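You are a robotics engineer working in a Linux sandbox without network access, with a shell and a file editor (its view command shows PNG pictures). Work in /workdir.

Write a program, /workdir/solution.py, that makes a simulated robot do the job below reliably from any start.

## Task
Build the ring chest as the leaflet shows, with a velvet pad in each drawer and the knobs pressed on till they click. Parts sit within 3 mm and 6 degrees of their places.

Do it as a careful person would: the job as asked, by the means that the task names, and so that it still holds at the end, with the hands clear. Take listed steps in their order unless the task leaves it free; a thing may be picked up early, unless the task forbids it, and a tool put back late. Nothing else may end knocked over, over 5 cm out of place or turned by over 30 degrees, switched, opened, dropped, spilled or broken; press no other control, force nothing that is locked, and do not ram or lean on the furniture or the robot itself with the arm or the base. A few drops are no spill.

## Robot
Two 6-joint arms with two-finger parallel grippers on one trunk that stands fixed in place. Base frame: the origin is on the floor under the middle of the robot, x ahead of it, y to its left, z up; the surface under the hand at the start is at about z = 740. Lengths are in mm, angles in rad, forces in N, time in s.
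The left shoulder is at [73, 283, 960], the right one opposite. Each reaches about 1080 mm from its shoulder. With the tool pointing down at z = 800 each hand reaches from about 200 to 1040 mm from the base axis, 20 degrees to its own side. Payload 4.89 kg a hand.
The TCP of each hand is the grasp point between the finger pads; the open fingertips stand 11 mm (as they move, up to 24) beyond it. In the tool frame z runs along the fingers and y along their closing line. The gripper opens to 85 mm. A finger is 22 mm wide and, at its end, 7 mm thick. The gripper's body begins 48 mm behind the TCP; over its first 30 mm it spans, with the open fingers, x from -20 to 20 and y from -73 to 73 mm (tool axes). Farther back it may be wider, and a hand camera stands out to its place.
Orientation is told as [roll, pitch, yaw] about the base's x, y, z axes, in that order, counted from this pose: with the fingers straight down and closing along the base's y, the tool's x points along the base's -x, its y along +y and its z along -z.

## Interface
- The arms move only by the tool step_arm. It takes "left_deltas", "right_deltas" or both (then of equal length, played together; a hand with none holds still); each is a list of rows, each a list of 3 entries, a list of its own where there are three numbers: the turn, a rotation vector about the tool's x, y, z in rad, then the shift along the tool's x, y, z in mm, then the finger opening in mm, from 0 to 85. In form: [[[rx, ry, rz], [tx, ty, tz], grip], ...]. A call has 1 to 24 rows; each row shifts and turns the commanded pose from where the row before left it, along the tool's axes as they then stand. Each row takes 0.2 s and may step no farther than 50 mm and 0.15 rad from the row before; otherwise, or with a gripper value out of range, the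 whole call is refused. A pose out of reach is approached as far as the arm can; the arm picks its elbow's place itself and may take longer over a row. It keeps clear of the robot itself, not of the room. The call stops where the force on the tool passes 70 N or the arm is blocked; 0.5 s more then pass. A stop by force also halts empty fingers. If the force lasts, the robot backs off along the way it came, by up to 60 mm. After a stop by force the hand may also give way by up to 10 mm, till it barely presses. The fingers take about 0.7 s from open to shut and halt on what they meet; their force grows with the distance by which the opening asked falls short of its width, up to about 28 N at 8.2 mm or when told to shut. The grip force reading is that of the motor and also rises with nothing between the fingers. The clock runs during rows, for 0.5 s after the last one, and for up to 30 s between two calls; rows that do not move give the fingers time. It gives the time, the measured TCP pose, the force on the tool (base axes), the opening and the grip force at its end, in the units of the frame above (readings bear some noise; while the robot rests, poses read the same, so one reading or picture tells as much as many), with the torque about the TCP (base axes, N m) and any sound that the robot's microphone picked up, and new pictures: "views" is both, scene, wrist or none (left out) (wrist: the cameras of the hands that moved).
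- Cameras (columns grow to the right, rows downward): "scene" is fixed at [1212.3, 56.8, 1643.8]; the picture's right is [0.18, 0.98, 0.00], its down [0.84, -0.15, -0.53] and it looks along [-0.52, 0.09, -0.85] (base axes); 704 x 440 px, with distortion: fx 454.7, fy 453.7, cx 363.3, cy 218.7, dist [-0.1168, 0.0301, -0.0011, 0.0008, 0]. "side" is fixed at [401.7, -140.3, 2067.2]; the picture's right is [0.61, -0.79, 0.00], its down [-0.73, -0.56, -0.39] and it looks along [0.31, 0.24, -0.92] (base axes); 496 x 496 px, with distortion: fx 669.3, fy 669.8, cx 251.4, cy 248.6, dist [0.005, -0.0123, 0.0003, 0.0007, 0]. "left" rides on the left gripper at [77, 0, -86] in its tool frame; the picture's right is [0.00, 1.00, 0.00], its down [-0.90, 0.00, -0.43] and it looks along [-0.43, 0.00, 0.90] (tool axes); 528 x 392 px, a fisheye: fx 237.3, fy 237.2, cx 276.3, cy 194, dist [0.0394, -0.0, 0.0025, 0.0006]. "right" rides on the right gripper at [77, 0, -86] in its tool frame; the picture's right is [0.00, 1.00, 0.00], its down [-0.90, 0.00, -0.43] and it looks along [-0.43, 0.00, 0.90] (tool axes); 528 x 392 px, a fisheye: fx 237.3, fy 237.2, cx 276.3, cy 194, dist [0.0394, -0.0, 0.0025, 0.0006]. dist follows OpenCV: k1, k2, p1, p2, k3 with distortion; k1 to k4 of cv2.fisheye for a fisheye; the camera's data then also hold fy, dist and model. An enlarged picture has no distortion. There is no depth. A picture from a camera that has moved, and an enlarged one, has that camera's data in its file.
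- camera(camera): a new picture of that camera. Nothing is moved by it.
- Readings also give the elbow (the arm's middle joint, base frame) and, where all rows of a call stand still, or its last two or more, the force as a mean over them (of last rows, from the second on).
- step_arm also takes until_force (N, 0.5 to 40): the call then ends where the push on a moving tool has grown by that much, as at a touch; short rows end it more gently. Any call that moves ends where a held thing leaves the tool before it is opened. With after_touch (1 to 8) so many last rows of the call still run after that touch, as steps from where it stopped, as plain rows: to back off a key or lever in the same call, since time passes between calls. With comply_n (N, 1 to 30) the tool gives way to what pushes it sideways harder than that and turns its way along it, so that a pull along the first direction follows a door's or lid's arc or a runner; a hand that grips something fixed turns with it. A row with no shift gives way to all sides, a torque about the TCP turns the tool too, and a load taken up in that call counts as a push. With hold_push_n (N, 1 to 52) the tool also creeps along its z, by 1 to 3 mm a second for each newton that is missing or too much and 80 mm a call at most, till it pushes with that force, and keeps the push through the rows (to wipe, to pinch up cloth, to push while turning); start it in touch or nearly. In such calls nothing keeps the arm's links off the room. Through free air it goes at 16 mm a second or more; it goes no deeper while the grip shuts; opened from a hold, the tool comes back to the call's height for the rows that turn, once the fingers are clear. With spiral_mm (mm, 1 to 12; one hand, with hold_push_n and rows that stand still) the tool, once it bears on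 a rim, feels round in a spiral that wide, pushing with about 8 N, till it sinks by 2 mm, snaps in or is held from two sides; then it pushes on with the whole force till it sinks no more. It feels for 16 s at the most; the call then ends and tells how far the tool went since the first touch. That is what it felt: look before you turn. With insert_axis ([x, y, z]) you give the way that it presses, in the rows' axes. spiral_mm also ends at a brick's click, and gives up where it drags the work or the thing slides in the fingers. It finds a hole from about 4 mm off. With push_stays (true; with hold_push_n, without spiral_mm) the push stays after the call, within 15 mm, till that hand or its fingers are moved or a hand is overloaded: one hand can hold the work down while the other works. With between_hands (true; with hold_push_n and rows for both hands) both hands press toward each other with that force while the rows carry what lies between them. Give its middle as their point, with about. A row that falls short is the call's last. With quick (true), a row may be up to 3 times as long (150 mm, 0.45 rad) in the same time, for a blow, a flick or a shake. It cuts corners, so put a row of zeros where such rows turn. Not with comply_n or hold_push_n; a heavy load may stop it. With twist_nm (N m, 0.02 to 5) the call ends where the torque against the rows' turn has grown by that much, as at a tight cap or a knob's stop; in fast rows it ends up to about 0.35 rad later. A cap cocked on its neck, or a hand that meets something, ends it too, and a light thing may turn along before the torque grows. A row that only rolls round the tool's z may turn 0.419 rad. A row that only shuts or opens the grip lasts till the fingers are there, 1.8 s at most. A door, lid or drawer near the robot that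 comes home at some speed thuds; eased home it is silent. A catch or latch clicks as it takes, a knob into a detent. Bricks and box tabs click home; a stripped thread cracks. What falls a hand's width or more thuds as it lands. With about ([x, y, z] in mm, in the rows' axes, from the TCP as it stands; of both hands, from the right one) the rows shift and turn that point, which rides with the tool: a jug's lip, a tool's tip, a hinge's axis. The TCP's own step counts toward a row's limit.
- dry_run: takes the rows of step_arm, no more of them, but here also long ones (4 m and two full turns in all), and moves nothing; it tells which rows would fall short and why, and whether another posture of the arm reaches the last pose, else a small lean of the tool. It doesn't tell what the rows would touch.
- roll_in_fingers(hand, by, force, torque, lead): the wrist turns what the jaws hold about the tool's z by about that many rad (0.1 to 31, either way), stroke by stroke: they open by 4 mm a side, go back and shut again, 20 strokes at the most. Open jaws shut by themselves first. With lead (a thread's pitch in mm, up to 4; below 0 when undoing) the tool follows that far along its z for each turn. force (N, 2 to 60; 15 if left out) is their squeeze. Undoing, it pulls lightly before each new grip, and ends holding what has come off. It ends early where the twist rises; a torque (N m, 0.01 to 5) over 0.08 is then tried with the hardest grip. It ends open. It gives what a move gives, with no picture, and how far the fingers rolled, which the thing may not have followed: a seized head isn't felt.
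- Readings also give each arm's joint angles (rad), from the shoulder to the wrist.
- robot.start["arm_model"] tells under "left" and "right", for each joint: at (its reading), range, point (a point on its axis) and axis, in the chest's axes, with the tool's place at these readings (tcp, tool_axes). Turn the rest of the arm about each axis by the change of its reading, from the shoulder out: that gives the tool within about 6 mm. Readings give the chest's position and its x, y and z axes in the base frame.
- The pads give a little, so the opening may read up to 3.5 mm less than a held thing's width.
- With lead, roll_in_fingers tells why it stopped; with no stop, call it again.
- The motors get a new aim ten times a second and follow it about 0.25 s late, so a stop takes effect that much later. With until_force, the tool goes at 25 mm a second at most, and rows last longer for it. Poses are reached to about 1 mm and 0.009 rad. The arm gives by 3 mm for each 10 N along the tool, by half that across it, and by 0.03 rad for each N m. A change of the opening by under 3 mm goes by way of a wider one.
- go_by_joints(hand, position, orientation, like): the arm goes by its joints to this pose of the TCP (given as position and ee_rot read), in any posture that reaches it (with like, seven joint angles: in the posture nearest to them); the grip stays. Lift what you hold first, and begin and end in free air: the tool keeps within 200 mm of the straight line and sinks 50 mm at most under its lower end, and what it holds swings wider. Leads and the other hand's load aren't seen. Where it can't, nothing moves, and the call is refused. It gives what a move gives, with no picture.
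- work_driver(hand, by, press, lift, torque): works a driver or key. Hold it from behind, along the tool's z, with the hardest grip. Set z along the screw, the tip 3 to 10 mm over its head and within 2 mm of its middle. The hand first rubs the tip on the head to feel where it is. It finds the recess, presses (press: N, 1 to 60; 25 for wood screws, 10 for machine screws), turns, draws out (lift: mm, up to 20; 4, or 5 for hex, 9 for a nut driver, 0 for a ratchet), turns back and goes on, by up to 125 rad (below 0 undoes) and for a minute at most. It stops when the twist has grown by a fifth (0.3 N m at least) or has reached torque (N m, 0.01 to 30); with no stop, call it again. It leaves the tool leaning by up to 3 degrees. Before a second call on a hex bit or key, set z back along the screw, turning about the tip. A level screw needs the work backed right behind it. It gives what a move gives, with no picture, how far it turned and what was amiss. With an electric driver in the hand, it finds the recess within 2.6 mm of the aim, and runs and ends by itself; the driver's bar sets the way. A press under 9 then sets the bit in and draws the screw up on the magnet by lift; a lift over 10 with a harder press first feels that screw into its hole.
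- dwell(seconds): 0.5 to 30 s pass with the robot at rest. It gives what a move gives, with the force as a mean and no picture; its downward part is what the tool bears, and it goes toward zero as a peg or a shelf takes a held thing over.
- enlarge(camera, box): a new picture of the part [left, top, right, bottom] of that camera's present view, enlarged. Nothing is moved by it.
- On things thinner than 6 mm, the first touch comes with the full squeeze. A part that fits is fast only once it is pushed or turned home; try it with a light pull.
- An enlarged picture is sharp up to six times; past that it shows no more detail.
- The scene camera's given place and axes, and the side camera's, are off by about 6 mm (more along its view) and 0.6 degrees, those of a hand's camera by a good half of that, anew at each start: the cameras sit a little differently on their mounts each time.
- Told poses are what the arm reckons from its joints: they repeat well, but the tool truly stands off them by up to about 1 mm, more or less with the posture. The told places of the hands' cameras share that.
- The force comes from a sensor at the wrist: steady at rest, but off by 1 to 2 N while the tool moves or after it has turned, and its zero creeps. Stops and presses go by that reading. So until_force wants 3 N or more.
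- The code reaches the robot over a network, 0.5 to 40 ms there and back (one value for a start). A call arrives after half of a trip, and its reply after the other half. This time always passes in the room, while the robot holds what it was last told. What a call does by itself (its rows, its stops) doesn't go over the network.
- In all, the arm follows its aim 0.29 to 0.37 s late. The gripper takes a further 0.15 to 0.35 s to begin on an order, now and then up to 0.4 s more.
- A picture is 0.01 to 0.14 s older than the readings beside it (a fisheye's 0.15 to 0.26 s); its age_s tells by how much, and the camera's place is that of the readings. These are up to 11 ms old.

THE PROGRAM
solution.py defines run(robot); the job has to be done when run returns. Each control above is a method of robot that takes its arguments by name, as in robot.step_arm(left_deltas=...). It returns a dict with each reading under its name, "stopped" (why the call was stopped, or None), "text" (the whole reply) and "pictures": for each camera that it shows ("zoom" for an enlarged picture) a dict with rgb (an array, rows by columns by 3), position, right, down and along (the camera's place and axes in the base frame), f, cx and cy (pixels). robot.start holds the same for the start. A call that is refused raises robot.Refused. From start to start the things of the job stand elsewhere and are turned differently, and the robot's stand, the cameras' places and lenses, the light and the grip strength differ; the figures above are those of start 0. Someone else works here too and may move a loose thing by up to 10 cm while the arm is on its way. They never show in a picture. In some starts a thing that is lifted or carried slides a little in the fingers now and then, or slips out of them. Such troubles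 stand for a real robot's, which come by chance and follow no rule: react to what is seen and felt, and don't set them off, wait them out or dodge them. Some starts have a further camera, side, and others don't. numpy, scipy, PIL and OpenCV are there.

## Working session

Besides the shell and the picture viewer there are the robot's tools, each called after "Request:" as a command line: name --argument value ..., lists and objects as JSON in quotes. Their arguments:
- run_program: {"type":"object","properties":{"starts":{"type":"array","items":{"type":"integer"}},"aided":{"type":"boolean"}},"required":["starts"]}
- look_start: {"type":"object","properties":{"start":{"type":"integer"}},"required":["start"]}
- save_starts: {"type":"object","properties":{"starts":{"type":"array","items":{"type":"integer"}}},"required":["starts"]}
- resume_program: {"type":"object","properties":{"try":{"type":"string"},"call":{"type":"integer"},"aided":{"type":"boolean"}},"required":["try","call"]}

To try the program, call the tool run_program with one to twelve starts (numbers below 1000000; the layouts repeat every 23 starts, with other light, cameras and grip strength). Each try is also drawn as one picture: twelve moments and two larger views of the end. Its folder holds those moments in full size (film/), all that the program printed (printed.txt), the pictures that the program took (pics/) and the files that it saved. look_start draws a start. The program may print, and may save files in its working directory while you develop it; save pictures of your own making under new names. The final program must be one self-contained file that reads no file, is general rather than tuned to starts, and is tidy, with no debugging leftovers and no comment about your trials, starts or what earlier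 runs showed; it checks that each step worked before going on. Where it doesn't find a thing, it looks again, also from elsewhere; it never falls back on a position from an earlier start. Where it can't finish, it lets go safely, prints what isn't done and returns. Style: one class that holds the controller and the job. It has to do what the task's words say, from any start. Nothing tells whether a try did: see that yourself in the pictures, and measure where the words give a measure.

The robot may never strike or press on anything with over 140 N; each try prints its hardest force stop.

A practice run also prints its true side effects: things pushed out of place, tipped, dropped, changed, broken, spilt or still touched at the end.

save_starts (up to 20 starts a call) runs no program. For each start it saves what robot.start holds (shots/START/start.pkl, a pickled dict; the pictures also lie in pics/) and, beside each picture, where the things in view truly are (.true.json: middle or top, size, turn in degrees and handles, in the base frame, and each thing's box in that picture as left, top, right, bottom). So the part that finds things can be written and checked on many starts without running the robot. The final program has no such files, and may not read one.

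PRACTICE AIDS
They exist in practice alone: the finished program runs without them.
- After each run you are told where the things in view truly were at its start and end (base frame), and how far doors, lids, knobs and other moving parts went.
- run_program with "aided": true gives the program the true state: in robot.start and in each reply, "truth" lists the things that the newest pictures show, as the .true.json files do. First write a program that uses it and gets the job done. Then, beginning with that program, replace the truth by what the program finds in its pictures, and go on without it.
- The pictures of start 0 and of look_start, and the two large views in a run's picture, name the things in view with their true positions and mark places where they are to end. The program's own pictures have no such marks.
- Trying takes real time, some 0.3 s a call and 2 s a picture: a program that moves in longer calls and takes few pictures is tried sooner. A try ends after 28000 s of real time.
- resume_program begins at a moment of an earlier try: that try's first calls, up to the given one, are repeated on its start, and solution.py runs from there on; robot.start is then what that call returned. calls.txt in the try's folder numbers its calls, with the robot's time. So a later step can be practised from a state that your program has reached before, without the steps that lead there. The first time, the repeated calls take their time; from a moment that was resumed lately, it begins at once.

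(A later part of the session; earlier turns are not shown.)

```bash
cd /workdir; sed -n 420,900p src/main.py
```

```text
        return -(inv(home) @ drawer)[0, 3]

    def mount_knob(self, colour):
        """Presses a knob on the drawer's stud while the other hand holds the case down."""
        self.arrange_case()
        self.close_drawers()
        knobs = self.loose("knob", self.parts["case"])
        hand = self.fetch(knobs, KNOB_GRIPS, lambda taker, grip: taker == self.worker)
        for miss in MISSES:
            self.travel(hand, self.carrying(hand, self.slot(colour) @ KNOB_SEAT @ frame(24, 0, 18)))
            self.hold_case(FIRM_HOLD)
            view = self.look(hand, self.bulk("case"))
            inward = self.locate("case", view, NUDGED)[:3, 0]
            drawer = self.locate_front(colour, view, self.slot(colour), IN_SLOT / 4, 1)
            self.grip(hand, 5)
            self.check_held(hand)
            poised = self.spun(hand, drawer @ KNOB_SEAT @ frame(*miss, 9))
            self.align(hand, poised, -4 * inward, 0.5)
            pressed = frame(*14 * inward) @ self.aim[hand]
            if "snap" in self.move(hand, [pressed], pace=2, until_force=9)["text"]:
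                break
            self.move(hand, [frame(*-23 * inward) @ pressed], pace=6)
        else:
            raise RuntimeError(f"the knob doesn't click on the {colour} drawer")
        self.release(hand, 26)
        self.move(hand, [frame(*-25 * inward) @ self.aim[hand]], pace=10)
        self.knobbed.add(colour)
        self.closed.discard(colour)
        self.close_drawers()

    def spun(self, hand, knob):
        """The knob's pose, spun about its axis so that the hand holding it is level."""
        poses = knob @ frame(heading=np.arange(-30, 30, 0.25))
        return poses[abs((poses @ inv(self.held[hand][1]))[:, 2, 1]).argmin()]

    # ------------------------------------------------------------------ the case

    def slot(self, colour):
        return self.part("case") @ lowered(colour, self.hold)

    def insides(self):
        return self.parts["case"] @ block(-41.5, 43, -39, 39, 1, LID_TOP - 3)[None]

    def hold_pose(self):
        """Where the second hand can bear on the lid, or None."""
        hand, case = OTHER[self.worker], self.parts["case"]
        lid = (case @ frame(z=LID_TOP))[:3, 3]
        work = self.body(self.worker, self.slot("pink") @ WORK, 15)
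        for tilt, turn in itertools.product((0, 12, 24), (0, -40, -80, 40)):
            heading = self.bearing(hand, lid) + turn * SIDES[hand]
            tips = frame(*lid, heading) @ frame(z=11 * np.sin(np.radians(tilt)), tilt=tilt)
            pose = tips @ frame(z=23.5)
            poses = frame(z=[-10, 25]) @ pose
            if (self.is_clear(hand, poses, 30, skip=["case"])
                    and gaps(self.body(hand, poses, 30), work).min() >= 10):
                return pose
        return None

    def hold_case(self, force):
        """The second hand bears on the lid, so that the light case stays where it was seen."""
        if self.hold:
            return
        hand, pose = OTHER[self.worker], self.hold_pose()
        if pose is None:
            raise RuntimeError("the second hand can't reach the case")
        self.travel(hand, frame(z=12) @ pose, 30)
        self.hold = force
        if self.move(hand, [frame(z=-12) @ pose], pace=3, until_force=4)["stopped"]:
            self.press(hand, DOWN, force, rest=15, push_stays=True)
        if abs(self.pose(hand)[2, 3] - pose[2, 3]) > 9:
            raise RuntimeError("the lid wasn't felt under the fingers")
        case, view = self.parts["case"], self.look(hand, self.bulk("case"))
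        seen = self.supposing("case", case, lambda: self.locate("case", view))
        if norm((seen - case)[:3, 3]) > 6:
            raise RuntimeError("the case has been moved")

    def leave_case(self):
        """Takes the second hand off the lid."""
        if self.hold:
            hand = OTHER[self.worker]
            above = frame(z=40) @ self.pose(hand)
            if self.move(hand, [above], pace=6)["stopped"]:
                self.move(hand, [above], pace=6)
            self.aim[hand] = self.pose(hand)
            self.hold = 0

    def is_workable(self, margin=MARGIN):
        """Whether the hands could do the rest of the job with the case standing as it does."""
        case = self.part("case")
        if self.inland(apply(case @ FORECOURT, CUBE)).min() < margin:
            return False
        if gaps(case @ FORECOURT, self.others("case")).min() < margin:
            return False
        for slot in case @ np.array(list(SLOTS.values())):
            if not self.is_clear(self.worker, slot @ WORK, 58, margin,
                                 skip=["case"], stretch=800 - margin):
                return False
        return (self.is_clear(self.worker, case @ FRONT_VIEW[None], 85, skip=["case"])
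                and self.hold_pose() is not None)

    def arrange_case(self):
        self.make_way(self.is_workable, ["case"])

    def case_sites(self):
        """Yields sites where both hands can work at the case, first those that block no part."""
        def within_reach():
            return sum(any(self.takers(name, DRAWER_GRIPS if name in SLOTS else None))
                       for name in self.parts if name != "case")

        case, spots = self.parts["case"], self.spots(20)
        headings = SIDES[self.worker] * np.arange(-75, 16, 15)
        sites = frame(spots[:, :1], spots[:, 1:], case[2, 3], headings).reshape(-1, 4, 4)
        awkward = np.tile(abs(abs(headings) - 30), len(spots))
        cost = norm(sites[:, :2, 3] - case[:2, 3], axis=1) + awkward
        most, worse = self.supposing("case", AWAY, within_reach), []
        for site in sites[np.argsort(cost)]:
            if self.supposing("case", site, lambda: self.is_workable(15)):
                if all(self.supposing("case", near, within_reach) == most
                       for near in NEARBY @ site):
                    yield site
                else:
                    worse.append(site)
        yield from worse

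    def look_at_front(self):
        self.leave_case()
        self.park(OTHER[self.worker])
        case = self.parts["case"]
        self.travel(self.worker, case @ FRONT_VIEW, 85)
        view = self.look(self.worker, self.bulk("case"), case @ block(-85, 0, -30, 30, 6, 36)[None])
        self.locate("case", view, UPRIGHT)
        return view

    # ------------------------------------------------------------------ handling

    @staticmethod
    def kind(name):
        return "drawer" if name in SLOTS else name.split()[0]

    def part(self, name):
        if name not in self.parts:
            raise RuntimeError(f"the {name} part isn't to be seen")
        return self.parts[name]

    def loose(self, kind, pose):
        """The loose parts of a kind, the nearest to this pose first."""
        names = [name for name in self.parts if self.kind(name) == kind]
        if not names:
            raise RuntimeError(f"no loose {kind} is to be seen")
        return sorted(names, key=lambda name: norm(self.parts[name][:3, 3] - pose[:3, 3]))

    def width(self, name, grip):
        return WIDTHS[self.kind(name)][int(abs(grip[1, 1]) > 0.7)]

    def can_take(self, hand, name, pose, grip):
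        grasp = pose @ grip
        poses = np.concatenate([grasp @ frame(z=[0, 20, 45, HOVER]), frame(z=[15]) @ grasp])
        return self.is_clear(hand, poses, self.width(name, grip) + 11, skip=[name])

    def takers(self, name, grips=None, suits=lambda hand, grip: True):
        """Yields each hand, pose of the part and grip by which it can be taken."""
        kind, pose = self.kind(name), self.part(name)
        poses = pose @ frame(heading=SYMMETRY[kind] if abs(pose[2, 2]) > 0.5 else [0])
        if grips is None and self.has_fallen(name):
            grips = [grip_from(*way[:2]) for way in self.rightings(name)]
        for grip, hand in itertools.product(grips or GRIPS[kind], SIDES):
            if suits(hand, grip):
                strain = self.arm(hand, poses @ grip)[0]
                for turned in poses[np.argsort(strain)[:(strain < 1).sum()]]:
                    if self.can_take(hand, name, turned, grip):
                        yield hand, turned, grip

    def rightings(self, name):
        return [way for way in RIGHTING if abs(way[0][2, 2] - self.parts[name][2, 2]) < 0.5]

    def has_fallen(self, name):
        return self.parts[name][2, 2] < 0.5

    def fetch(self, names, grips, suits):
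        """Picks up one of these parts in a way that suits, making that possible first."""
        def ways(*wishes):
            return ((name, *way) for name in names for way in self.takers(name, *wishes))

        for _ in range(3):
            self.make_way(lambda: any(ways()))
            self.make_way(lambda: any(ways(grips, suits)), names)
            name, hand, pose, grip = next(ways(grips, suits))
            if self.pick(hand, name, pose, grip):
                return hand
        raise RuntimeError(f"the {name} keeps falling over")

    def supposing(self, name, pose, question):
        """Answers the question as if the part stood at this pose."""
        real, self.parts[name] = self.parts[name], pose
        answer = question()
        self.parts[name] = real
        return answer

    def make_way(self, is_good, names=()):
        """Moves parts until is_good() holds: one of these, or one that is in the way."""
        for _ in range(7):
            if is_good():
                return
            blockers = [name for name in list(self.parts)
                        if name not in names and self.supposing(name, AWAY, is_good)]
            if not any(self.shift(name, is_good)
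                       for name in sorted([*names, *blockers], key=lambda name: name == "case")):
                break
        raise RuntimeError("there is no room for the next move")

    def shift(self, name, is_good):
        """Moves the part to the nearest place where is_good() holds. Tells whether it tried."""
        if self.has_fallen(name):
            return self.right_knob(name)
        ways = {}
        for hand, pose, grip in self.takers(name):
            ways.setdefault((hand, grip.tobytes()), (hand, pose, grip))
        ways = list(ways.values())
        if not ways:
            return False
        for spot in self.case_sites() if name == "case" else self.resting_places(name, ways[0][1]):
            way = next((way for way in ways if self.can_take(way[0], name, spot, way[2])), None)
            if way and all(self.supposing(name, near, is_good) for near in NEARBY @ spot):
                hand, pose, grip = way
                if self.pick(hand, name, pose, grip):
                    self.put_down(hand, spot)
                    self.park(OTHER[self.worker])
                return True
        return False

    def right_knob(self, name):
        """Brings a fallen knob a step nearer to standing. Tells whether it tried."""
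        for rest, tips, next_rest, next_tips in self.rightings(name):
            leave = grip_from(next_rest, next_tips)
            onward = grip_from(*RIGHTING[0][:2]) if next_rest is LYING else leave
            for hand, pose, grip in self.takers(name, [grip_from(rest, tips)]):
                for spot in self.resting_places(name, pose):
                    if all(self.can_take(hand, name, spot @ next_rest, each)
                           for each in (leave, onward)):
                        if self.pick(hand, name, pose, grip):
                            self.held[hand] = name, inv(leave)
                            self.put_down(hand, spot @ next_rest)
                            self.park(OTHER[self.worker])
                        return True
        return False

    def resting_places(self, name, pose):
        """Yields upright poses on the free table, the nearest to this pose first."""
        spots, others = self.spots(30), self.others(name)
        if "case" in self.parts:
            others = np.concatenate([others, self.parts["case"] @ FORECOURT[None]])
        for x, y in spots[np.argsort(norm(spots - pose[:2, 3], axis=1))]:
            for turn in (0, 45, -45, 90, -90, 135, -135, 180):
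                spot = frame(x, y, self.level[self.worker], heading_of(pose) + turn)
                if gaps(spot @ BULK[self.kind(name)], others).min() >= 20:
                    yield spot

    def pick(self, hand, name, pose, grip):
        """Takes the part and lifts it a little, unless it turns out to rest in another way."""
        width = self.width(name, grip)
        self.park(OTHER[hand])
        self.parts[name] = pose
        self.travel(hand, pose @ grip @ frame(z=HOVER), width + 11)
        if self.kind(name) == "knob":
            found = self.locate_knob(name, self.look(hand, swell(self.bulk(name), 8)))
        else:
            found = self.locate(name, self.look(hand, self.bulk(name)))
        if norm(turn_of(inv(pose) @ found)) > 0.35:
            return False
        self.move(hand, [found @ grip @ frame(z=25)], rest=0)
        if self.move(hand, [found @ grip], pace=5, until_force=8)["stopped"]:
            self.move(hand, [found @ grip @ frame(z=HOVER)])
            raise RuntimeError(f"the fingers met something on their way to the {name}")
        self.grip(hand, width - SQUEEZE[self.kind(name)])
        if not self.feels(hand, width):
            self.grip(hand, width + 11)
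            self.move(hand, [self.aim[hand] @ frame(z=HOVER)])
            raise RuntimeError(f"the fingers didn't close on the {name}")
        self.held[hand], self.origin[hand] = (name, inv(grip)), found
        del self.parts[name]
        self.insist(self.move(hand, [frame(z=8) @ self.aim[hand]], pace=4))
        return True

    def feels(self, hand, width):
        """Whether the fingers have halted on something of this width."""
        least = max(width - 3.5, self.opening[hand] + 1.5)
        return least < self.gape(hand) < width + 2

    def put_down(self, hand, pose):
        name = self.held[hand][0]
        self.travel(hand, self.carrying(hand, frame(z=8) @ pose))
        self.move(hand, [self.carrying(hand, frame(z=-1) @ pose)], pace=2, until_force=4)
        self.release(hand, self.width(*self.held[hand]) + 11)
        self.parts[name] = pose
        self.move(hand, [self.aim[hand] @ frame(z=HOVER)])

    def release(self, hand, opening):
        del self.held[hand]
        self.grip(hand, opening)

    def carrying(self, hand, pose):
        """The hand's pose that brings what it holds to this pose."""
        return pose @ inv(self.held[hand][1])

    def check_held(self, hand, view=None):
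        """Measures how the part really sits in the fingers. Gives how far it has slid."""
        view = view or self.look(hand, self.load(hand))
        name, seat = self.held[hand]
        kind, before = self.kind(name), view["pose"] @ seat
        if kind == "knob":
            guesses, freedom, reach = before @ frame([0, -3, 3, -6, 6]), PINCHED, 3
        else:
            guesses, freedom, reach = frame(z=[0, -5]) @ before, IN_HAND, 7
        pose, match = self.fit(kind, guesses, view, freedom, reach, pivot=view["pose"])
        if match < 0.4:
            raise RuntimeError(f"the {name} isn't seen in the fingers")
        self.held[hand] = name, inv(view["pose"]) @ pose
        return norm(apply(pose, SOLIDS[kind][0]) - apply(before, SOLIDS[kind][0]), axis=1).max()

    def withdraw(self):
        """Sets down whatever is held and takes both hands away."""
        self.leave_case()
        for hand in sorted(SIDES, key=lambda hand: (hand in self.held, hand == self.worker)):
            try:
                if hand in self.held:
                    self.put_down(hand, self.origin[hand])
                self.park(hand)
            except (RuntimeError, self.robot.Refused) as trouble:
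                print("Trouble:", trouble)
                self.escape(hand)

    def escape(self, hand):
        """Lowers a load till it rests, lets it go, and draws the hand back along its fingers."""
        if hand in self.held:
            fall = underside(self.load(hand)).min() - self.level[hand]
            with contextlib.suppress(RuntimeError):
                self.move(hand, [frame(z=-fall - 2) @ self.aim[hand]], pace=4, until_force=4)
                self.release(hand, self.width(*self.held[hand]) + 11)
        back = self.aim[hand] @ frame(z=50)
        high = frame(z=max(950 - back[2, 3], 0)) @ back
        self.move(hand, [back, high, frame(650 - high[0, 3]) @ high], pace=5, until_force=10)
        self.aim[hand] = self.pose(hand)

    # ------------------------------------------------------------------ moving

    def pose(self, hand):
        pose = np.eye(4)
        pose[:3, :3] = Rotation.from_euler("xyz", self.reading[hand + "_ee_rot"]).as_matrix()
        pose[:3, 3] = self.reading[hand + "_position"]
        return pose

    def gape(self, hand):
        return self.reading[hand + "_gripper_width"]

    def bearing(self, hand, point):
        """The heading from the arm's base to the point."""
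        reach = point - self.base[hand]
        return np.degrees(np.arctan2(reach[1], reach[0]))

    def between(self, hand, start, end, pace, turn=7.0):
        """Poses on the straight way from start to end, turning the way the wrist allows."""
        ends = np.array([coordinates(start), coordinates(end)])
        azimuth = np.array([self.bearing(hand, place) for place in ends[:, :3]]) + 10 * SIDES[hand]
        ends[:, 3] = azimuth + (ends[:, 3] - azimuth + 180) % 360 - 180
        change = ends[1] - ends[0]
        count = int(max(norm(change[:3]) / pace, norm(change[3:]) / turn)) + 1
        return frame(*np.linspace(ends[0], ends[1], count + 1)[1:].T)

    def path(self, hand, corners, pace):
        """Poses from corner to corner, pace mm apart at the most."""
        legs = [self.between(hand, a, b, pace) for a, b in zip(corners, corners[1:])]
        return np.concatenate([corners[:1], *legs])

    def move(self, hand, corners, pace=30.0, rest=2, **options):
        """Moves straight from corner to corner, by pace mm a row. Gives the last reply."""
        poses = list(self.path(hand, [self.aim[hand], *corners], pace))
        poses = poses[1:] + poses[-1:] * rest
        for first in range(0, len(poses), 24):
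            chain = np.array([self.aim[hand]] + poses[first:first + 24]) @ TOOL
            rows = [[turn_of(step).tolist(), step[:3, 3].tolist(), self.opening[hand]]
                    for step in inv(chain[:-1]) @ chain[1:]]
            reply = self.robot.step_arm(**{hand + "_deltas": rows}, **options)
            self.reading.update(reply)
            start, self.aim[hand] = self.aim[hand], chain[-1] @ TOOL
            if reply["stopped"]:
                way = unit((self.aim[hand] - start)[:3, 3])
                reached = frame(*way * (way @ (self.pose(hand) - start)[:3, 3])) @ start
                self.aim[hand] = reached if "row's line" in reply["stopped"] else self.pose(hand)
                break
        if hand in self.held and not self.feels(hand, self.width(*self.held[hand])):
            raise RuntimeError(f"the {self.held.pop(hand)[0]} slipped out of the fingers")
        return reply

    def press(self, hand, way, force, **options):
        """Lets the hand creep this way till it pushes with the force."""
        axis = way @ (self.aim[hand] @ TOOL)[:3, :3]
        self.move(hand, [], hold_push_n=force, insert_axis=axis.tolist(), **options)
        self.aim[hand] = self.pose(hand)

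    def grip(self, hand, opening):
        self.opening[hand] = float(opening)
        self.move(hand, [], rest=1)

    @staticmethod
    def insist(reply):
        if reply["stopped"]:
            raise RuntimeError(f"a move was stopped: {reply['stopped']}")

    def align(self, hand, goal, back, tolerance):
        """Brings the held part to the goal, and again if it has slid in the fingers meanwhile."""
        for _ in range(4):
            self.settle(hand, goal, back, tolerance)
            if self.check_held(hand) < 0.4 + tolerance:
                return

    def settle(self, hand, goal, back, tolerance):
        """Closes in on the goal. Each try comes the same way from back, as the joints stick."""
        aim = self.carrying(hand, goal)
        corners = apply(BULK[self.kind(self.held[hand][0])][0], CUBE)
        for tries in range(9):
            lead = frame(*back) @ aim
            swing = lead @ frame(0, 2.5, 0, 0.8, 0.8, -0.8)
            self.insist(self.move(hand, [swing, swing, lead, lead, aim], pace=5, rest=4))
            pose = self.pose(hand) @ self.held[hand][1]
            aside = np.cross(apply(goal, corners) - apply(pose, corners), unit(np.array(back)))
            if norm(aside, axis=1).max() < tolerance + 0.04 * tries:
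                return
            error = inv(pose) @ goal
            aim = goal @ twist(0.7 * np.r_[turn_of(error), error[:3, 3]]) @ inv(goal) @ aim

    def park(self, hand):
        home = frame(600, 540 * SIDES[hand], 1030)
        if norm(self.aim[hand][:3, 3] - home[:3, 3]) > 10:
            self.travel(hand, home, 85)

    def travel(self, hand, goal, opening=None):
        """Sets the fingers, and goes to the goal by the first way that is clear."""
        def spare(poses):
            from_ends = norm(poses[:, None, :3, 3] - [start[:3, 3], goal[:3, 3]], axis=2).min(1)
            room = self.clearance(hand, poses, self.gape(hand), travelling=True)
            return room - np.clip(from_ends / 5, 2.5, margin)

        self.come_free(hand, opening or self.gape(hand))
        if opening and opening != self.opening[hand]:
            self.grip(hand, opening)
        start = self.aim[hand]
        for margin in (12, 4):
            for corners in self.routes(hand, start, goal, spare):
                if spare(self.path(hand, [start, *corners], 10)[1:]).min() >= 0:
                    self.follow(hand, corners)
                    return
        raise RuntimeError(f"there is no clear way for the {hand} hand")

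    def come_free(self, hand, opening):
        """Lifts the hand out of a tight place, till its fingers have room to go to this opening."""
        poses = frame(z=np.arange(0, 130, 5)) @ self.aim[hand]
        room = [self.clearance(hand, poses, width, travelling=True)
                for width in (self.gape(hand), opening)]
        first = np.argmax(np.min(room, 0) >= 2.5)
        if first:
            self.insist(self.move(hand, [poses[first]], pace=5, until_force=8))

    def follow(self, hand, corners):
        """Goes along the corners. What the arm was told drifts, so that is reckoned anew."""
        goal = corners[-1]
        for way in (corners, [goal]):
            self.insist(self.move(hand, way, pace=20 if hand in self.held else 40, rest=3))
            error = inv(goal) @ self.pose(hand)
            if norm(error[:3, 3]) < 3:
                self.aim[hand] = goal @ twist([*turn_of(error) / 4, *error[:3, 3] / 2])
                return
            self.aim[hand] = self.pose(hand)
        raise RuntimeError(f"the {hand} hand fell short of its goal")

    def routes(self, hand, start, goal, spare):
        """Yields ways as lists of corners, the best first. The hand halts at a repeated one."""
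        if hand not in self.held or norm(goal[:2, 3] - start[:2, 3]) < 40:
            yield [goal]
        if hand in self.held:
            yield from self.low_route(hand, start, goal, spare)
        for rise, pull in itertools.product((20, 32, 60, 100, 150, 210, 280), (0, 70, 150)):
```

```bash
cd /workdir; sed -n 900,1250p src/main.py
```

```text
        for rise, pull in itertools.product((20, 32, 60, 100, 150, 210, 280), (0, 70, 150)):
            height = min(start[2, 3], goal[2, 3]) + rise
            corners = []
            for pose in (start, goal):
                inward = unit(self.base[hand][:2] - pose[:2, 3])
                corners += [frame(*pull * inward, max(height - pose[2, 3], 0)) @ pose] * 2
            yield corners + [goal]
        if hand not in self.held:
            yield [*self.way_out(hand, start, spare), *self.way_out(hand, goal, spare)[::-1], goal]

    def way_out(self, hand, pose, spare):
        """Corners from this pose, by a step aside, to an upright pose high over the table."""
        for step in itertools.product((0, -80, 80), (0, -80, 80), (60, 20, 130)):
            aside = frame(*step) @ pose
            corners = [aside, aside, frame(650, aside[1, 3], 1000, heading_of(pose))]
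            if spare(self.path(hand, [pose, *corners], 10)[1:]).min() >= 0:
                return corners
        return []

    def low_route(self, hand, start, goal, spare):
        """Yields a way on which a load would not fall far, nor off the table, if there is one.

        It goes from node to node of a grid, and is turned at one of them. spare(poses) tells
        how much more room there is than is needed.
        """
        turns = np.array([start, *self.between(hand, start, goal, np.inf, 30)])
        loads = self.load(hand, turns[:, None])
        places = np.c_[loads[:, 0, :2, 3], underside(loads).min(1) - self.level[hand]]
        ends = places[[0, -1]]
        spots = np.vstack([ends[:, :2], self.spots(20, 25)])
        nodes = np.vstack([ends, [(*spot, z) for z in CARRY_HEIGHTS for spot in spots]])
        poses = frame(*np.moveaxis(nodes - places[:, None], 2, 0)) @ turns[:, None]
        room = np.array([spare(each) for each in poses])
        risk = 1 + nodes[:, 2] / 12 + 3 * (self.inland(nodes) < 70) + np.maximum(8 - room, 0) / 4
        risk[room < 0] = np.inf
        links = KDTree(nodes).sparse_distance_matrix(KDTree(nodes), 46, output_type="coo_matrix")
        for _ in range(40):
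            stops = self.cheapest(links, risk)
            if not stops:
                return
            hops = [(a, b) for a, b in zip(stops, stops[1:])
                    if spare(self.between(hand, poses[a], poses[b], 10)).min() < 0]
            if not hops:
                yield [poses[stop] for stop in stops]
                return
            for hop in hops:
                risk[min(hop, key=lambda stop: (stop[1] < len(ends), room[stop]))] = np.inf

    @staticmethod
    def cheapest(links, risk):
        """The safest way from node 0 in the first turn to node 1 in the last, as (turn, node)s."""
        cost, trees = 50 * risk.max(0), []
        for end, rate in enumerate(risk[[0, -1]]):
            graph = links.copy()
            graph.data = (links.data + 1) * (rate[links.row] + rate[links.col]) / 2
            costs, tree = dijkstra(graph, indices=end, return_predecessors=True)
            cost += costs
            trees.append(tree)
        if np.isinf(cost.min()):
            return []
        stops = [(turn, cost.argmin()) for turn in range(len(risk))]
        for tree in trees[::-1]:
            while tree[stops[-1][1]] >= 0:
                stops.append((stops[-1][0], tree[stops[-1][1]]))
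            stops.reverse()
        return stops

    # ------------------------------------------------------------------ room

    def arm(self, hand, poses, stretch=806.0):
        """For each pose of the hand: the arm's strain (1 at a limit), and its links' blocks."""
        side, base, up = SIDES[hand], self.base[hand], poses[:, :3, 2]
        wrist = poses[:, :3, 3] + 242.1 * up
        reach = (wrist - base)[:, :2]
        azimuth = (np.arctan2(reach[:, 1], reach[:, 0])
                   + np.arcsin(side * 134 / np.maximum(norm(reach, axis=1), 134)))
        across = np.stack([-np.sin(azimuth), np.cos(azimuth), 0 * azimuth], 1)
        link = unit(np.cross(across, up))
        knuckle = wrist - 100 * link
        cuff = knuckle + side * 134 * across
        span = norm(cuff - base, axis=1, keepdims=True)
        along = np.minimum((425 ** 2 - 392.2 ** 2 + span ** 2) / (2 * span), 425)
        way = (cuff - base) / span
        elbow = base + along * way + np.sqrt(425 ** 2 - along ** 2) * np.cross(way, across)
        spin = np.arccos(np.clip((link * poses[:, :3, 0]).sum(1), -1, 1))
        strain = np.max([span[:, 0] / stretch, spin / 2.85, abs((across * up).sum(1)) / 0.85], 0)
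        links = []
        for a, b, side_way in ((elbow, cuff, across), (cuff, knuckle, link),
                               (knuckle, wrist, across), (wrist, wrist - 90 * up, link)):
            axis = unit(b - a)
            columns = [(b - a) / 2 + 52 * axis, 42 * side_way, 42 * np.cross(axis, side_way)]
            box = np.tile(np.eye(4), (len(poses), 1, 1))
            box[:, :3] = np.stack([*columns, (a + b) / 2], 2)
            links.append(box)
        return strain, np.stack(links, 1)

    @staticmethod
    def gripper(opening):
        """The gripper's blocks; the last is its camera."""
        half = opening / 2
        tip = -np.interp(opening, [18, 40, 58, 70, 85], [24, 22.6, 19.2, 16, 11])
        palm = max(66, half + 32)
        blocks = []
        for s in (-1, 1):
            blocks += [block(-11, 11, s * half, s * (half + 7), tip, tip + 38),
                       block(-8, 8, s * half, s * (half + 13.5), tip + 6, tip + 43),
                       block(-20, 20, s * half, s * (half + 32), tip + 45, 55)]
        return np.array(blocks + [block(-20, 20, -palm, palm, 55, 100),
                                  block(28, 57, -18, 18, 83, 122),
                                  block(-102, -36, -15, 15, 82, 128)])

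    def body(self, hand, poses, opening):
        return np.concatenate([poses[:, None] @ self.gripper(opening), self.arm(hand, poses)[1]], 1)

    def bulk(self, name):
        """The blocks of a part where it stands; the case's take in its studs and knobs."""
        blocks = [BULK[self.kind(name)]]
        if name == "case":
            blocks += [SLOTS[colour] @ BULK["drawer"][1:] for colour in self.shelved]
            blocks += [SLOTS[colour] @ KNOB_SEAT @ BULK["knob"] for colour in self.knobbed]
        return self.parts[name] @ np.concatenate(blocks)

    def load(self, hand, poses=None):
        """The blocks of what the hand holds, where it is or at these poses."""
        name, seat = self.held[hand]
        return (self.pose(hand) if poses is None else poses) @ seat @ BULK[self.kind(name)]

    def others(self, *skip):
        """The blocks of everything on the table but these parts."""
        parts = [self.bulk(name) for name in self.parts if name not in skip]
        return np.concatenate([self.leaflet, *parts])

    def clearance(self, hand, poses, opening, skip=(), stretch=806.0, travelling=False):
        """For each pose of the hand, the room around it in mm: below 0 if it can't be there.

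        Height over the table counts threefold, as that is known best. When travelling, the
        hand's load and the other arm count too.
        """
        reached = self.arm(hand, poses, stretch)[0] < 1
        room = np.full(len(poses), -1.0)
        if reached.any():
            blocks, things = self.body(hand, poses[reached], opening), self.others(*skip)
            if travelling:
                arm = swell(self.body(OTHER[hand], self.aim[OTHER[hand]][None], 30), 4)
                things = np.concatenate([things, arm])
                if hand in self.held:
                    blocks = np.concatenate([blocks, self.load(hand, poses[reached, None])], 1)
            free = gaps(blocks, things).reshape(len(blocks), -1)
            room[reached] = np.minimum(free, 3 * (underside(blocks) - self.level[hand])).min(1)
        return room

    def is_clear(self, hand, poses, opening, margin=MARGIN, **options):
        return self.clearance(hand, poses, opening, **options).min() >= margin

    def inland(self, points):
        """How far the points lie inside the rim of the table that was seen."""
        return -(points[:, :2] @ self.table[:, :2].T + self.table[:, 2]).max(1)

    def spots(self, spacing, border=55):
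        grid = lattice(500, 1050, -600, 600, spacing)[..., :2].reshape(-1, 2)
        return grid[self.inland(grid) > border]

    # ------------------------------------------------------------------ seeing

    def look(self, hand, *blocks):
        """An enlarged picture of these blocks, or a wide one of the table."""
        pose = self.pose(hand)
        box = [141, 8, 411, 291]
        if blocks:
            lens = self.robot.start["pictures"][hand]
            corners = apply(swell(np.concatenate(blocks), 7), CUBE).reshape(-1, 3)
            rays = apply(inv(pose @ self.mount[hand]), corners)
            flat = rays[:, :2] / rays[:, 2:]
            window = np.array([[x, y] for x in (flat[:, 0].min(), flat[:, 0].max())
                               for y in (flat[:, 1].min(), flat[:, 1].max())])
            angle = np.arctan(norm(window, axis=1, keepdims=True))
            pixels = unit(window) * angle * (1 + 0.04 * angle ** 2) * lens["f"]
            pixels = np.clip(pixels + [lens["cx"], lens["cy"]], 0, lens["rgb"].shape[1::-1])
            box = [int(edge) for edge in (*np.floor(pixels.min(0)), *np.ceil(pixels.max(0)))]
        picture = self.robot.enlarge(camera=hand, box=box)["pictures"]["zoom"]
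        screens = swell(pose @ self.gripper(self.gape(hand))[:-1], 1)
        smooth = cv2.GaussianBlur(np.float32(picture["rgb"] * self.gain[hand]), (0, 0), 0.8)
        return dict(picture, hand=hand, pose=pose, screens=screens, smooth=smooth)

    def camera(self, view):
        return view["pose"] @ self.mount[view["hand"]]

    def project(self, view, points):
        rays = apply(inv(self.camera(view)), np.reshape(points, (-1, 3)))
        pixels = view["f"] * rays[:, :2] / np.maximum(rays[:, 2:], 1) + [view["cx"], view["cy"]]
        return pixels.reshape(np.shape(points)[:-1] + (2,))

    def on_table(self, view, points):
        return points + [0, 0, self.level[view["hand"]]]

    def sample(self, view, image, points, outside=0.0):
        """The image's values where these points are seen."""
        column, row = np.moveaxis(self.project(view, points).round().astype(int), -1, 0)
        inside = (column >= 0) & (column < image.shape[1]) & (row >= 0) & (row < image.shape[0])
        return np.where(inside, image[row * inside, column * inside], outside)

    def paint(self, view, corners, value):
        outline = self.project(view, corners).clip(-1e4, 1e4).round().astype(np.int32)
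        cv2.fillConvexPoly(view["open"], cv2.convexHull(outline), value)

    def cover(self, view, blocks):
        """Marks the pixels of these blocks as explained."""
        for corners in apply(blocks, CUBE):
            self.paint(view, corners, 0)

    def survey(self):
        """Finds the table, the leaflet and the loose parts, from more places if any is missing."""
        views = []
        for stands in LOOKOUTS:
            for hand in SIDES:
                self.park(OTHER[hand])
                for x, y, tilt in stands[hand]:
                    self.travel(hand, frame(x, y, 1030 if tilt else 990, tilt=tilt), 85)
                    views.append(self.look(hand))
            if self.interpret(views):
                break
        self.lined &= self.filled

    def interpret(self, views):
        """Finds the parts in these views, and tells whether all are there."""
        for view in views:
            hand = view["hand"]
            ground = lattice(680, 1000, -150, 150, 10) + [0, view["pose"][1, 3], self.level[hand]]
            self.tint[hand] = [np.nanmedian(self.sample(view, channel, ground, np.nan))
                               for channel in cv2.split(view["smooth"])]
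            self.classify(view)
        self.find_table(views)
        self.find_leaflet(views)
        self.parts = {}
        self.filled = set(self.shelved)
        missing = self.find_parts(views, "case", 1)
        for colour in SLOTS:
            if colour not in self.shelved:
                missing += self.find_parts(views, colour, 1)
        missing += self.find_parts(views, "pad", len(SLOTS) - len(self.filled))
        missing += self.find_parts(views, "knob", len(SLOTS) - len(self.knobbed))
        return not missing

    def classify(self, view):
        """Sorts the pixels by their colour against the table's."""
        shade = np.log((view["smooth"] + 4) / np.add(self.tint[view["hand"]], 4))
        red, blue = shade[..., 0] - shade[..., 1], shade[..., 2] - shade[..., 1]
        view["light"] = light = shade.mean(2)
        cream = (red - blue > 0.07) & (blue < -0.04) & (blue > -0.3) & (red < 0.16) & (light > -0.9)
        view["colours"] = colours = {
            "case": (blue > 0.18) & (blue - red > 0.25),
            "green": (red < -0.11) & (blue < 0.06),
            "cream": cv2.dilate(cv2.erode(np.uint8(cream), np.ones((3, 3))), np.ones((7, 7))) > 0,
            "pink": (red > 0.15) & (blue > -0.07),
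            "pad": (light < -0.6) & (abs(red) < 0.15) & (abs(blue - 0.05) < 0.15),
            "knob": (blue < -0.25) & (red > -0.05)}
        colours["any"] = np.any([*colours.values(), light < -0.7], 0)

    def find_table(self, views):
        grid = lattice(450, 1100, -700, 700, 10)
        bare = np.any([self.sample(view, ~view["colours"]["any"], self.on_table(view, grid))
                       for view in views[:4]], 0).astype(np.uint8)
        _, labels, sizes, _ = cv2.connectedComponentsWithStats(cv2.erode(bare, np.ones((2, 2))))
        cells = grid[labels == 1 + sizes[1:, cv2.CC_STAT_AREA].argmax()]
        hull = ConvexHull(cells[:, :2])
        self.table = hull.equations
        for view in views:
            view["open"] = np.zeros(view["light"].shape, np.uint8)
            rim = self.on_table(view, cells[hull.vertices])
            self.paint(view, np.vstack([rim, rim + [0, 0, 10]]), 1)
            self.cover(view, view["screens"][:-1])

    def find_leaflet(self, views):
        """Finds the leaflet by its foot: a long straight step from the table to white paper."""
        grid = lattice(900, 1250, -700, 700, 3)[:, ::3]
        best = 0.3, None
        for heading in range(-30, 31):
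            turned = frame(1075, 0, 0, heading) @ frame(-1075)
            step = 0
            for view in views:
                light = np.where(view["colours"]["any"], np.nan, view["light"])
                seen = self.sample(view, light, self.on_table(view, apply(turned, grid)), np.nan)
                step = np.fmax(step, np.clip((seen[3:] - seen[:-3] - 0.08) / 0.15, 0, 1))
            score = cv2.blur(step, (47, 1), borderType=cv2.BORDER_CONSTANT)
            if score.max() > best[0]:
                x, y, _ = grid[np.unravel_index(score.argmax(), score.shape)]
                best = score.max(), turned @ frame(x, y, min(self.level.values()))
        if best[1] is not None:
            self.leaflet = best[1] @ frame(tilt=-30) @ block(-5, 150, -235, 235, -10, 330)[None]
        for view in views:
            self.cover(view, self.leaflet)

    def find_parts(self, views, colour, count):
        """Finds the parts of one colour, the plainest first. Gives how many are missing."""
        kind = self.kind(colour)
        headings = {"case": range(0, 180, 6), "knob": [0]}.get(kind, range(-90, 90, 6))
        for number in range(count):
            finds = [(*find, view) for view in views
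                     for find in self.silhouettes(view, colour, frame(heading=headings))]
            score, pose, view = max(finds, key=lambda find: find[0], default=(0, None, None))
            if score < 0.45:
                return count - number
            name = f"{kind} {number}" if kind in ("pad", "knob") else colour
            self.parts[name] = self.oriented(kind, pose, view)
            if kind == "drawer":
                floor = apply(self.parts[name], lattice(-25, 26, -10, 11, 5) + [0, 0, 20])
                if self.sample(view, view["colours"]["pad"], floor).mean() > 0.5:
                    self.filled.add(colour)
            for view in views:
                self.cover(view, swell(self.bulk(name), 8 if kind == "knob" else 4))
        return 0

    def silhouettes(self, view, colour, rests):
        """Yields, for each patch of the colour, the best score and pose of the part's silhouette.

        The rests are the poses to try, for a part at the origin.
        """
        solids = SOLIDS[self.kind(colour)]
        middle = np.vstack(solids).mean(0)
        own = view["colours"][colour] & (view["open"] > 0)
        covered, mixed = view["colours"]["any"], colour == "case" or colour in SLOTS
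        evidence = np.where(own | (covered & mixed), 1, covered - 1.0) * view["open"]
        evidence, own = np.pad(np.float32(evidence), 300), np.pad(np.uint8(own), 300)
        within = cv2.morphologyEx(own, cv2.MORPH_CLOSE, np.ones((75, 75))) & (evidence > 0)
        _, _, patches, centres = cv2.connectedComponentsWithStats(within if mixed else own)
        for (left, top, width, height, area), centre in zip(patches[1:], centres[1:]):
            best = 0, None
            for rest in rests:
                heart = apply(rest, middle[None])[0]
                place = self.ground(view, centre - 300, heart[2])
                pose = frame(*(place - heart)) @ rest
                outlines = [self.project(view, apply(pose, corners)) + 300 for corners in solids]
                corner = np.vstack(outlines).min(0).astype(int) - 5
                size = np.vstack(outlines).max(0).astype(int) + 6 - corner
                if size.max() > 500 or not 0.1 < area / (size - 10).prod() < 3:
                    break
                shape = np.zeros(size[::-1], np.float32)
                for outline in outlines:
                    outline = outline - 0.7 * unit(outline - centre) - corner
                    cv2.fillConvexPoly(shape, cv2.convexHull(np.int32(outline * 16)), 1, shift=4)
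                low = np.maximum(np.minimum(corner, [left, top]) - size // 4, 0)
                high = np.maximum(corner + size, [left + width, top + height]) + size // 4
                region = evidence[low[1]:high[1], low[0]:high[0]]
                _, total, _, at = cv2.minMaxLoc(cv2.matchTemplate(region, shape, cv2.TM_CCORR))
                x, y = low + at
                rim = cv2.dilate(shape, np.ones((11, 11))) > cv2.dilate(shape, np.ones((5, 5)))
                window = own[y:y + size[1], x:x + size[0]]
                score = total / shape.sum() - 0.6 * window[rim].mean()
                score *= min(window[shape > 0].mean() / 0.2, 1)
                if score > best[0]:
                    moved = self.ground(view, centre - 300 + low + at - corner, heart[2])
```

```bash
cd /workdir; sed -n 1250,1600p src/main.py
```

```text
                    moved = self.ground(view, centre - 300 + low + at - corner, heart[2])
                    best = score, frame(*(moved - place)) @ pose
            yield best

    def ground(self, view, pixel, height):
        """The point seen at this pixel, if it is so high over the table."""
        camera = self.camera(view)
        ray = camera[:3, :3] @ [pixel[0] - view["cx"], pixel[1] - view["cy"], view["f"]]
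        return camera[:3, 3] + ray * (self.level[view["hand"]] + height - camera[2, 3]) / ray[2]

    def oriented(self, kind, pose, view):
        """Refines a rough find. The case's front is where the longer line of its label is."""
        if kind == "case":
            letters = lattice(-4, 5, 14, 24, 1).reshape(-1, 3)
            letters = np.vstack([letters, letters * [1, -1, 1]]) + [0, 0, LID_TOP]
            poses = pose @ frame(heading=[0, 90, 180, 270])
            poses = np.array([self.fit(kind, each, view, ON_TABLE, 5)[0] for each in poses])
            front, back = (self.sample(view, view["light"], apply(poses, letters + [x, 0, 0]))
                           for x in (-10.5, 6))
            return poses[(front - back).mean(1).argmax()]
        return self.fit(kind, pose, view, UNTURNED if kind == "knob" else ON_TABLE, 4)[0]

    def calibrate(self):
        """Finds how each camera really sits, and the table's height, from views round one part."""
        for hand in sorted(set(SIDES) - self.calibrated):
            self.park(OTHER[hand])
            name, stands = self.sample_part(hand)
            views = []
            for stand in stands:
                self.travel(hand, stand, 85)
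                views.append(self.look(hand, swell(self.bulk(name), 8)))
            self.solve_mount(hand, name, views)
            self.calibrated.add(hand)
            if len(self.calibrated) == len(SIDES):
                self.survey()

    def sample_part(self, hand):
        """A near part with plain edges, and four stands round it from which the hand can see it."""
        choices = []
        for name in self.parts:
            if self.kind(name) in ("pad", "drawer"):
                middle = self.parts[name][:3, 3] + [0, 0, 12]
                stands = frame(*middle, self.bearing(hand, middle)) @ ORBIT
                clear = np.nonzero(self.clearance(hand, stands, 85) >= 15)[0][:4]
                cost = norm(middle - self.base[hand]) + 100 * clear.sum() + 200 * (name == "cream")
                if len(clear) == 4:
                    choices.append((cost, name, stands[clear]))
        if not choices:
            raise RuntimeError(f"the {hand} hand has no part to look at")
        return min(choices)[1:]

    def solve_mount(self, hand, name, views):
        kind, told = self.kind(name), self.mount[hand]
        corners = np.vstack(SOLIDS[kind])[::3]
        seen = []
        for view in views:
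            pose, match = self.fit(kind, self.parts[name], view, LOOSE, 14, self.screens(name))
            if match < 0.4:
                raise RuntimeError(f"the {name} isn't where it was seen")
            rays = apply(inv(self.camera(view)) @ pose, corners)
            seen.append(rays[:, :2] / rays[:, 2:])

        def misfit(values):
            camera, part = told @ twist(values[:6]), frame(*values[6:])
            rays = apply(inv(np.array([view["pose"] for view in views]) @ camera) @ part, corners)
            return 180 * (rays[..., :2] / rays[..., 2:] - seen).ravel()

        start = np.r_[np.zeros(6), coordinates(self.parts[name])[:4]]
        answer = least_squares(misfit, start, x_scale="jac")
        if answer.fun.std() > 0.4:
            raise RuntimeError(f"the {hand} camera's views don't agree")
        self.mount[hand], self.level[hand] = told @ twist(answer.x[:6]), answer.x[8]

    def solids(self, name):
        """The convex pieces of a part, with what has been fitted to its front."""
        pieces = list(SOLIDS[self.kind(name)])
        if name in self.knobbed:
            pieces += [apply(KNOB_SEAT, piece) for piece in SOLIDS["knob"]]
        if name == "case":
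            pieces = [piece * [1, 1, 1 - GIVE * self.hold] for piece in pieces]
            for colour in sorted(self.closed):
                slot = lowered(colour, self.hold)
                pieces += [apply(slot, piece) for piece in self.solids(colour)]
        return pieces

    def screens(self, name):
        """The blocks of everything that may hide this part."""
        blocks = [self.others(name)] + [self.load(hand) for hand in self.held]
        if self.hold:
            blocks.append(self.pose(OTHER[self.worker]) @ self.gripper(30)[:-1])
        if name == "case":
            blocks.append(self.parts[name] @ block(-40, 34, -28.8, 28.8, 7, 105)[None])
            blocks += [self.parts[name] @ SLOTS[colour] @ block(-45, 0, -29, 29, 0, 30)[None]
                       for colour in self.shelved - self.closed]
        if name in self.filled:
            blocks.append(self.parts[name] @ PAD_SEAT @ BULK["pad"])
        return swell(np.concatenate(blocks), 1.5)

    def locate(self, name, view, freedom=ON_TABLE):
        """Measures a standing part's pose in a close view."""
        guess = self.parts[name].copy()
        guess[2, 3] = self.level[view["hand"]]
        guesses = guess @ frame([0, 5]) if self.hold and name == "case" else guess
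        pose, match = self.fit(name, guesses, view, freedom, 5, self.screens(name))
        if match < 0.4 or self.share(view, "any", pose @ CORES[self.kind(name)]) < 0.8:
            raise RuntimeError(f"the {name} isn't where it was seen")
        self.parts[name] = pose
        return pose

    def locate_front(self, colour, view, guesses, freedom, reach):
        """Measures a drawer's pose in its slot. Also notes if the slot is empty."""
        drawer, match = self.fit(colour, guesses, view, freedom, reach, self.insides())
        share = self.share(view, colour, drawer @ FRONT)
        if share < 0.1:
            self.shelved.discard(colour)
            self.closed.discard(colour)
        if min(match, share) < 0.4:
            raise RuntimeError(f"the {colour} drawer isn't seen in its slot")
        return drawer

    def share(self, view, colour, box):
        """How much of a block has this colour in the view, where the fingers don't hide it."""
        self.classify(view)
        points = apply(box, FILLED_CUBE)
        points = points[~hidden(self.camera(view)[:3, 3], points, view["screens"])]
        seen = self.sample(view, view["colours"][colour], points, np.nan)
        return np.nansum(seen) / max(np.isfinite(seen).sum(), 1)

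    def locate_knob(self, name, view):
        """Measures a loose knob's pose, whether it stands, lies or is upside down."""
        self.classify(view)
        view["open"] = np.zeros(view["light"].shape, np.uint8)
        self.paint(view, apply(swell(self.bulk(name), 9), CUBE)[0], 1)
        self.cover(view, self.others(name))
        level = frame(heading=heading_of(self.parts[name]))
        rests = [level, level @ UPTURNED, *frame(heading=range(0, 360, 10)) @ LYING]
        finds = self.silhouettes(view, "knob", rests)
        score, pose = max(finds, key=lambda find: find[0], default=(0, None))
        if score < 0.7:
            raise RuntimeError(f"the {name} isn't where it was seen")
        freedom = UNTURNED if abs(pose[2, 2]) > 0.5 else ON_TABLE
        pivot = frame(*pose[:3, 3])
        self.parts[name] = self.fit("knob", pose, view, freedom, 1.5, self.screens(name), pivot)[0]
        return self.parts[name]

    @staticmethod
    def edge_model(solids):
        """Points along the edges of convex solids, with the faces that meet there."""
        rows, planes = [], []
        for number, corners in enumerate(solids):
            hull = ConvexHull(corners)
            planes.append(np.unique(hull.equations.round(5), axis=0))
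            for face, neighbours in enumerate(hull.neighbors):
                for opposite, neighbour in enumerate(neighbours):
                    normals = hull.equations[[face, neighbour], :3]
                    a, b = corners[np.delete(hull.simplices[face], opposite)]
                    if neighbour < face or normals[0] @ normals[1] > 0.9999:
                        continue
                    if len(corners) == 24 and norm(b - a) < 2.5:
                        continue
                    count = max(1, int(norm(b - a) / 1.5))
                    rows += [(a + (b - a) * (k + 0.5) / count, unit(b - a), normals, number)
                             for k in range(count)]
        return (*map(np.array, zip(*rows)), planes)

    def visible_edges(self, name, pose, view, screens):
        """The edges that a view shows of a part so placed: points, tangents, which are outline.

        The tangents of the outline all run the same way round the part.
        """
        solids = self.solids(name)
        key = np.vstack(solids).tobytes()
        if key not in self.edges:
            self.edges[key] = self.edge_model(solids)
        points, tangents, normals, owners, faces = self.edges[key]
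        eye = self.camera(view)[:3, 3]
        rays = unit(apply(inv(pose), eye[None]) - points)
        facing = (normals @ rays[:, :, None])[..., 0] > 0
        outline = facing[:, 0] != facing[:, 1]
        sharp = (normals[:, 0] * normals[:, 1]).sum(1) < 0.95
        keep = np.nonzero(outline | (sharp & facing[:, 0]))[0]
        for number, planes in enumerate(faces):
            slope = rays[keep] @ planes[:, :3].T + 1e-12
            distance = -(points[keep] @ planes[:, :3].T + planes[:, 3] - 0.05) / slope
            enter = np.where(slope < 0, distance, -np.inf).max(1)
            leave = np.where(slope > 0, distance, np.inf).min(1)
            keep = keep[(enter >= leave) | (leave < 0.3) | (owners[keep] == number)]
        placed = apply(pose, points[keep])
        screens = np.concatenate([view["screens"], np.reshape(screens, (-1, 4, 4))])
        shown = ~hidden(eye, placed, screens) & (placed[:, 2] > self.level[view["hand"]] + 1.2)
        pixels = self.project(view, placed)
        shown &= ((pixels > 4) & (pixels < np.array(view["rgb"].shape[1::-1]) - 5)).all(1)
        keep = keep[shown]
        forward = (np.cross(rays[keep], normals[keep].sum(1)) * tangents[keep]).sum(1) > 0
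        tangents = np.where(forward[:, None], tangents[keep], -tangents[keep])
        return placed[shown], tangents @ pose[:3, :3].T, outline[keep]

    def scan(self, name, pose, view, screens, pivot, reach):
        """Measures how steep the picture is across each edge, up to reach mm to each side.

        Also gives how far each edge moves across itself as the part moves about the pivot,
        which edges are outline, and the reach in pixels. A pad is dark, so whatever is light
        on the inner side of its edge counts against it.
        """
        points, tangents, outline = self.visible_edges(name, pose, view, screens)
        if outline.sum() < 12:
            raise LookupError
        camera = self.camera(view)
        rays = apply(inv(camera), points)
        reach = max(reach * view["f"] / norm(rays.mean(0)), 1.5)
        pixels = self.project(view, points)
        along = unit(self.project(view, points + 0.1 * tangents) - pixels)
        normals = along[:, ::-1] * [-1, 1]
        offsets = np.arange(-2 * int(1.5 * reach) - 4, 2 * int(1.5 * reach) + 5) / 2
        places = pixels[:, None] + offsets[:, None] * normals[:, None]
        profile = np.mean([cv2.remap(view["smooth"], np.float32(places + shift * along[:, None]),
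                                     None, cv2.INTER_LINEAR, borderMode=cv2.BORDER_REPLICATE)
                           for shift in range(-2, 3)], 0)
        steepness = norm(profile[:, 3:-1] - profile[:, 1:-3], axis=2)
        if self.kind(name) == "pad":
            inner = profile[:, :-4].mean(2)
            steepness[inner > 1.5 * np.median(inner[:, 0]) + 5] = -4
        push = np.c_[normals, -(normals * rays[:, :2]).sum(1) / rays[:, 2]]
        push = (push * view["f"] / rays[:, 2:]) @ camera[:3, :3].T @ pivot[:3, :3]
        return steepness, np.c_[np.cross(apply(inv(pivot), points), push), push], outline, reach

    def fit(self, name, guesses, view, freedom, reach, screens=(), pivot=None):
        """Fits a part's edges to a view, from up to reach mm off one of the guesses.

        The freedom is counted in the pivot's axes, or the part's own. Gives the pose and
        the share of its outline that lies on edges of the picture.
        """
        guesses, freedom = np.reshape(guesses, (-1, 4, 4)), np.array(freedom)
        fits = []
        for guess in guesses:
            axes = guess if pivot is None else pivot
            with contextlib.suppress(LookupError):
                edges = self.scan(name, guess, view, screens, axes, reach)
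                for motion in self.search(*edges, freedom):
                    for span in (0.45 * reach ** 0.5, 0.5, 0.4, 0.3, 0.3):
                        pose = axes @ twist(motion) @ inv(axes) @ guess
                        edges = self.scan(name, pose, view, screens, axes, span)
                        motion, votes, match = self.refine(*edges, freedom, motion)
                    pose = axes @ twist(motion) @ inv(axes) @ guess
                    fits.append((pose, match, votes, motion / freedom))
        most = max((len(votes) for _, _, votes, _ in fits), default=1)
        return max(fits, key=lambda fit: fit[2].sum() / most - RESTRAINT * fit[3] @ fit[3],
                   default=(guesses[0], 0.0))[:2]

    @staticmethod
    def search(steepness, slopes, outline, reach, freedom):
        """A few distinct motions that lay many edges on steps of the picture."""
        some = np.linspace(0, len(slopes) - 1, min(len(slopes), 300)).astype(int)
        response = np.clip((steepness[some] - 2) / 8, -1, 1) * (0.5 + outline[some, None])
        slopes, middle = slopes[some], response.shape[1] // 2
        spread = np.minimum(freedom, 0.4 * reach / np.sqrt((slopes ** 2).mean(0) + 1e-9))
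        dice = np.random.default_rng(0)
        best = [np.zeros(6)]
        for share in (1, 0.5, 0.25, 0.12, 0.06):
            variants = dice.choice(best, 1500) + dice.normal(size=(1500, 6)) * spread * share
            trials = np.vstack([best, variants])
            shifts = trials @ slopes.T
            blurred = gaussian_filter1d(response, max(0.2 * share * reach, 1), axis=1)
            columns = (2 * shifts + middle).round().astype(int).clip(0, 2 * middle)
            merit = blurred[np.arange(len(slopes)), columns].mean(1)
            left = np.argsort(RESTRAINT * ((trials / freedom) ** 2).sum(1) - merit)
            best = []
            while len(left) and len(best) < 12:
                best.append(trials[left[0]])
                apart = (shifts[left, ::4] - shifts[left[0], ::4]).std(1)
                left = left[apart > max(0.12 * share * reach, 1.5)]
        return [np.zeros(6), *best[:4]]

    def refine(self, steepness, slopes, outline, reach, freedom, motion):
        """Pulls the edges onto the nearest steps. Gives the motion, their votes and the match."""
        offsets, weights = self.peaks(steepness, reach)
        prior, change = freedom ** -2.0, np.zeros(6)
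        for _ in range(5):
            trust = weights / (1 + (3 * (offsets - slopes @ change) / reach) ** 2) / reach
            change = np.linalg.solve(slopes.T * trust @ slopes + np.diag(prior),
                                     slopes.T * trust @ offsets - prior * motion)
        strength = 0.6 * np.minimum(4 * weights, 1) + 0.4 * weights
        hits = strength * np.exp(-2 * (offsets / reach) ** 2)
        hits -= steepness[:, steepness.shape[1] // 2] < 0
        match = np.mean(((weights > 0.1) & (abs(offsets) < reach))[outline])
        return motion + change, (hits - 0.4) * (0.5 + outline), match

    @staticmethod
    def peaks(steepness, reach):
        """For each edge, the offset in pixels of the plainest step near it, and a weight."""
        before, peak, after = steepness[:, :-2], steepness[:, 1:-1], steepness[:, 2:]
        offsets = (np.arange(peak.shape[1]) - peak.shape[1] // 2) / 2
        nearness = np.exp(-0.5 * (offsets / (0.6 * reach)) ** 2)
        merit = peak * ((peak > before) & (peak >= after)) * nearness
        best = np.arange(len(peak)), merit.argmax(1)
        bend = np.minimum(before[best] - 2 * peak[best] + after[best], -1e-6)
        nudge = np.clip(0.25 * (before[best] - after[best]) / bend, -0.5, 0.5)
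        return offsets[best[1]] + nudge, np.clip((peak[best] - 1.5) / 15, 0, 1) * (merit[best] > 0)


def run(robot):
    ChestBuilder(robot).run()
```

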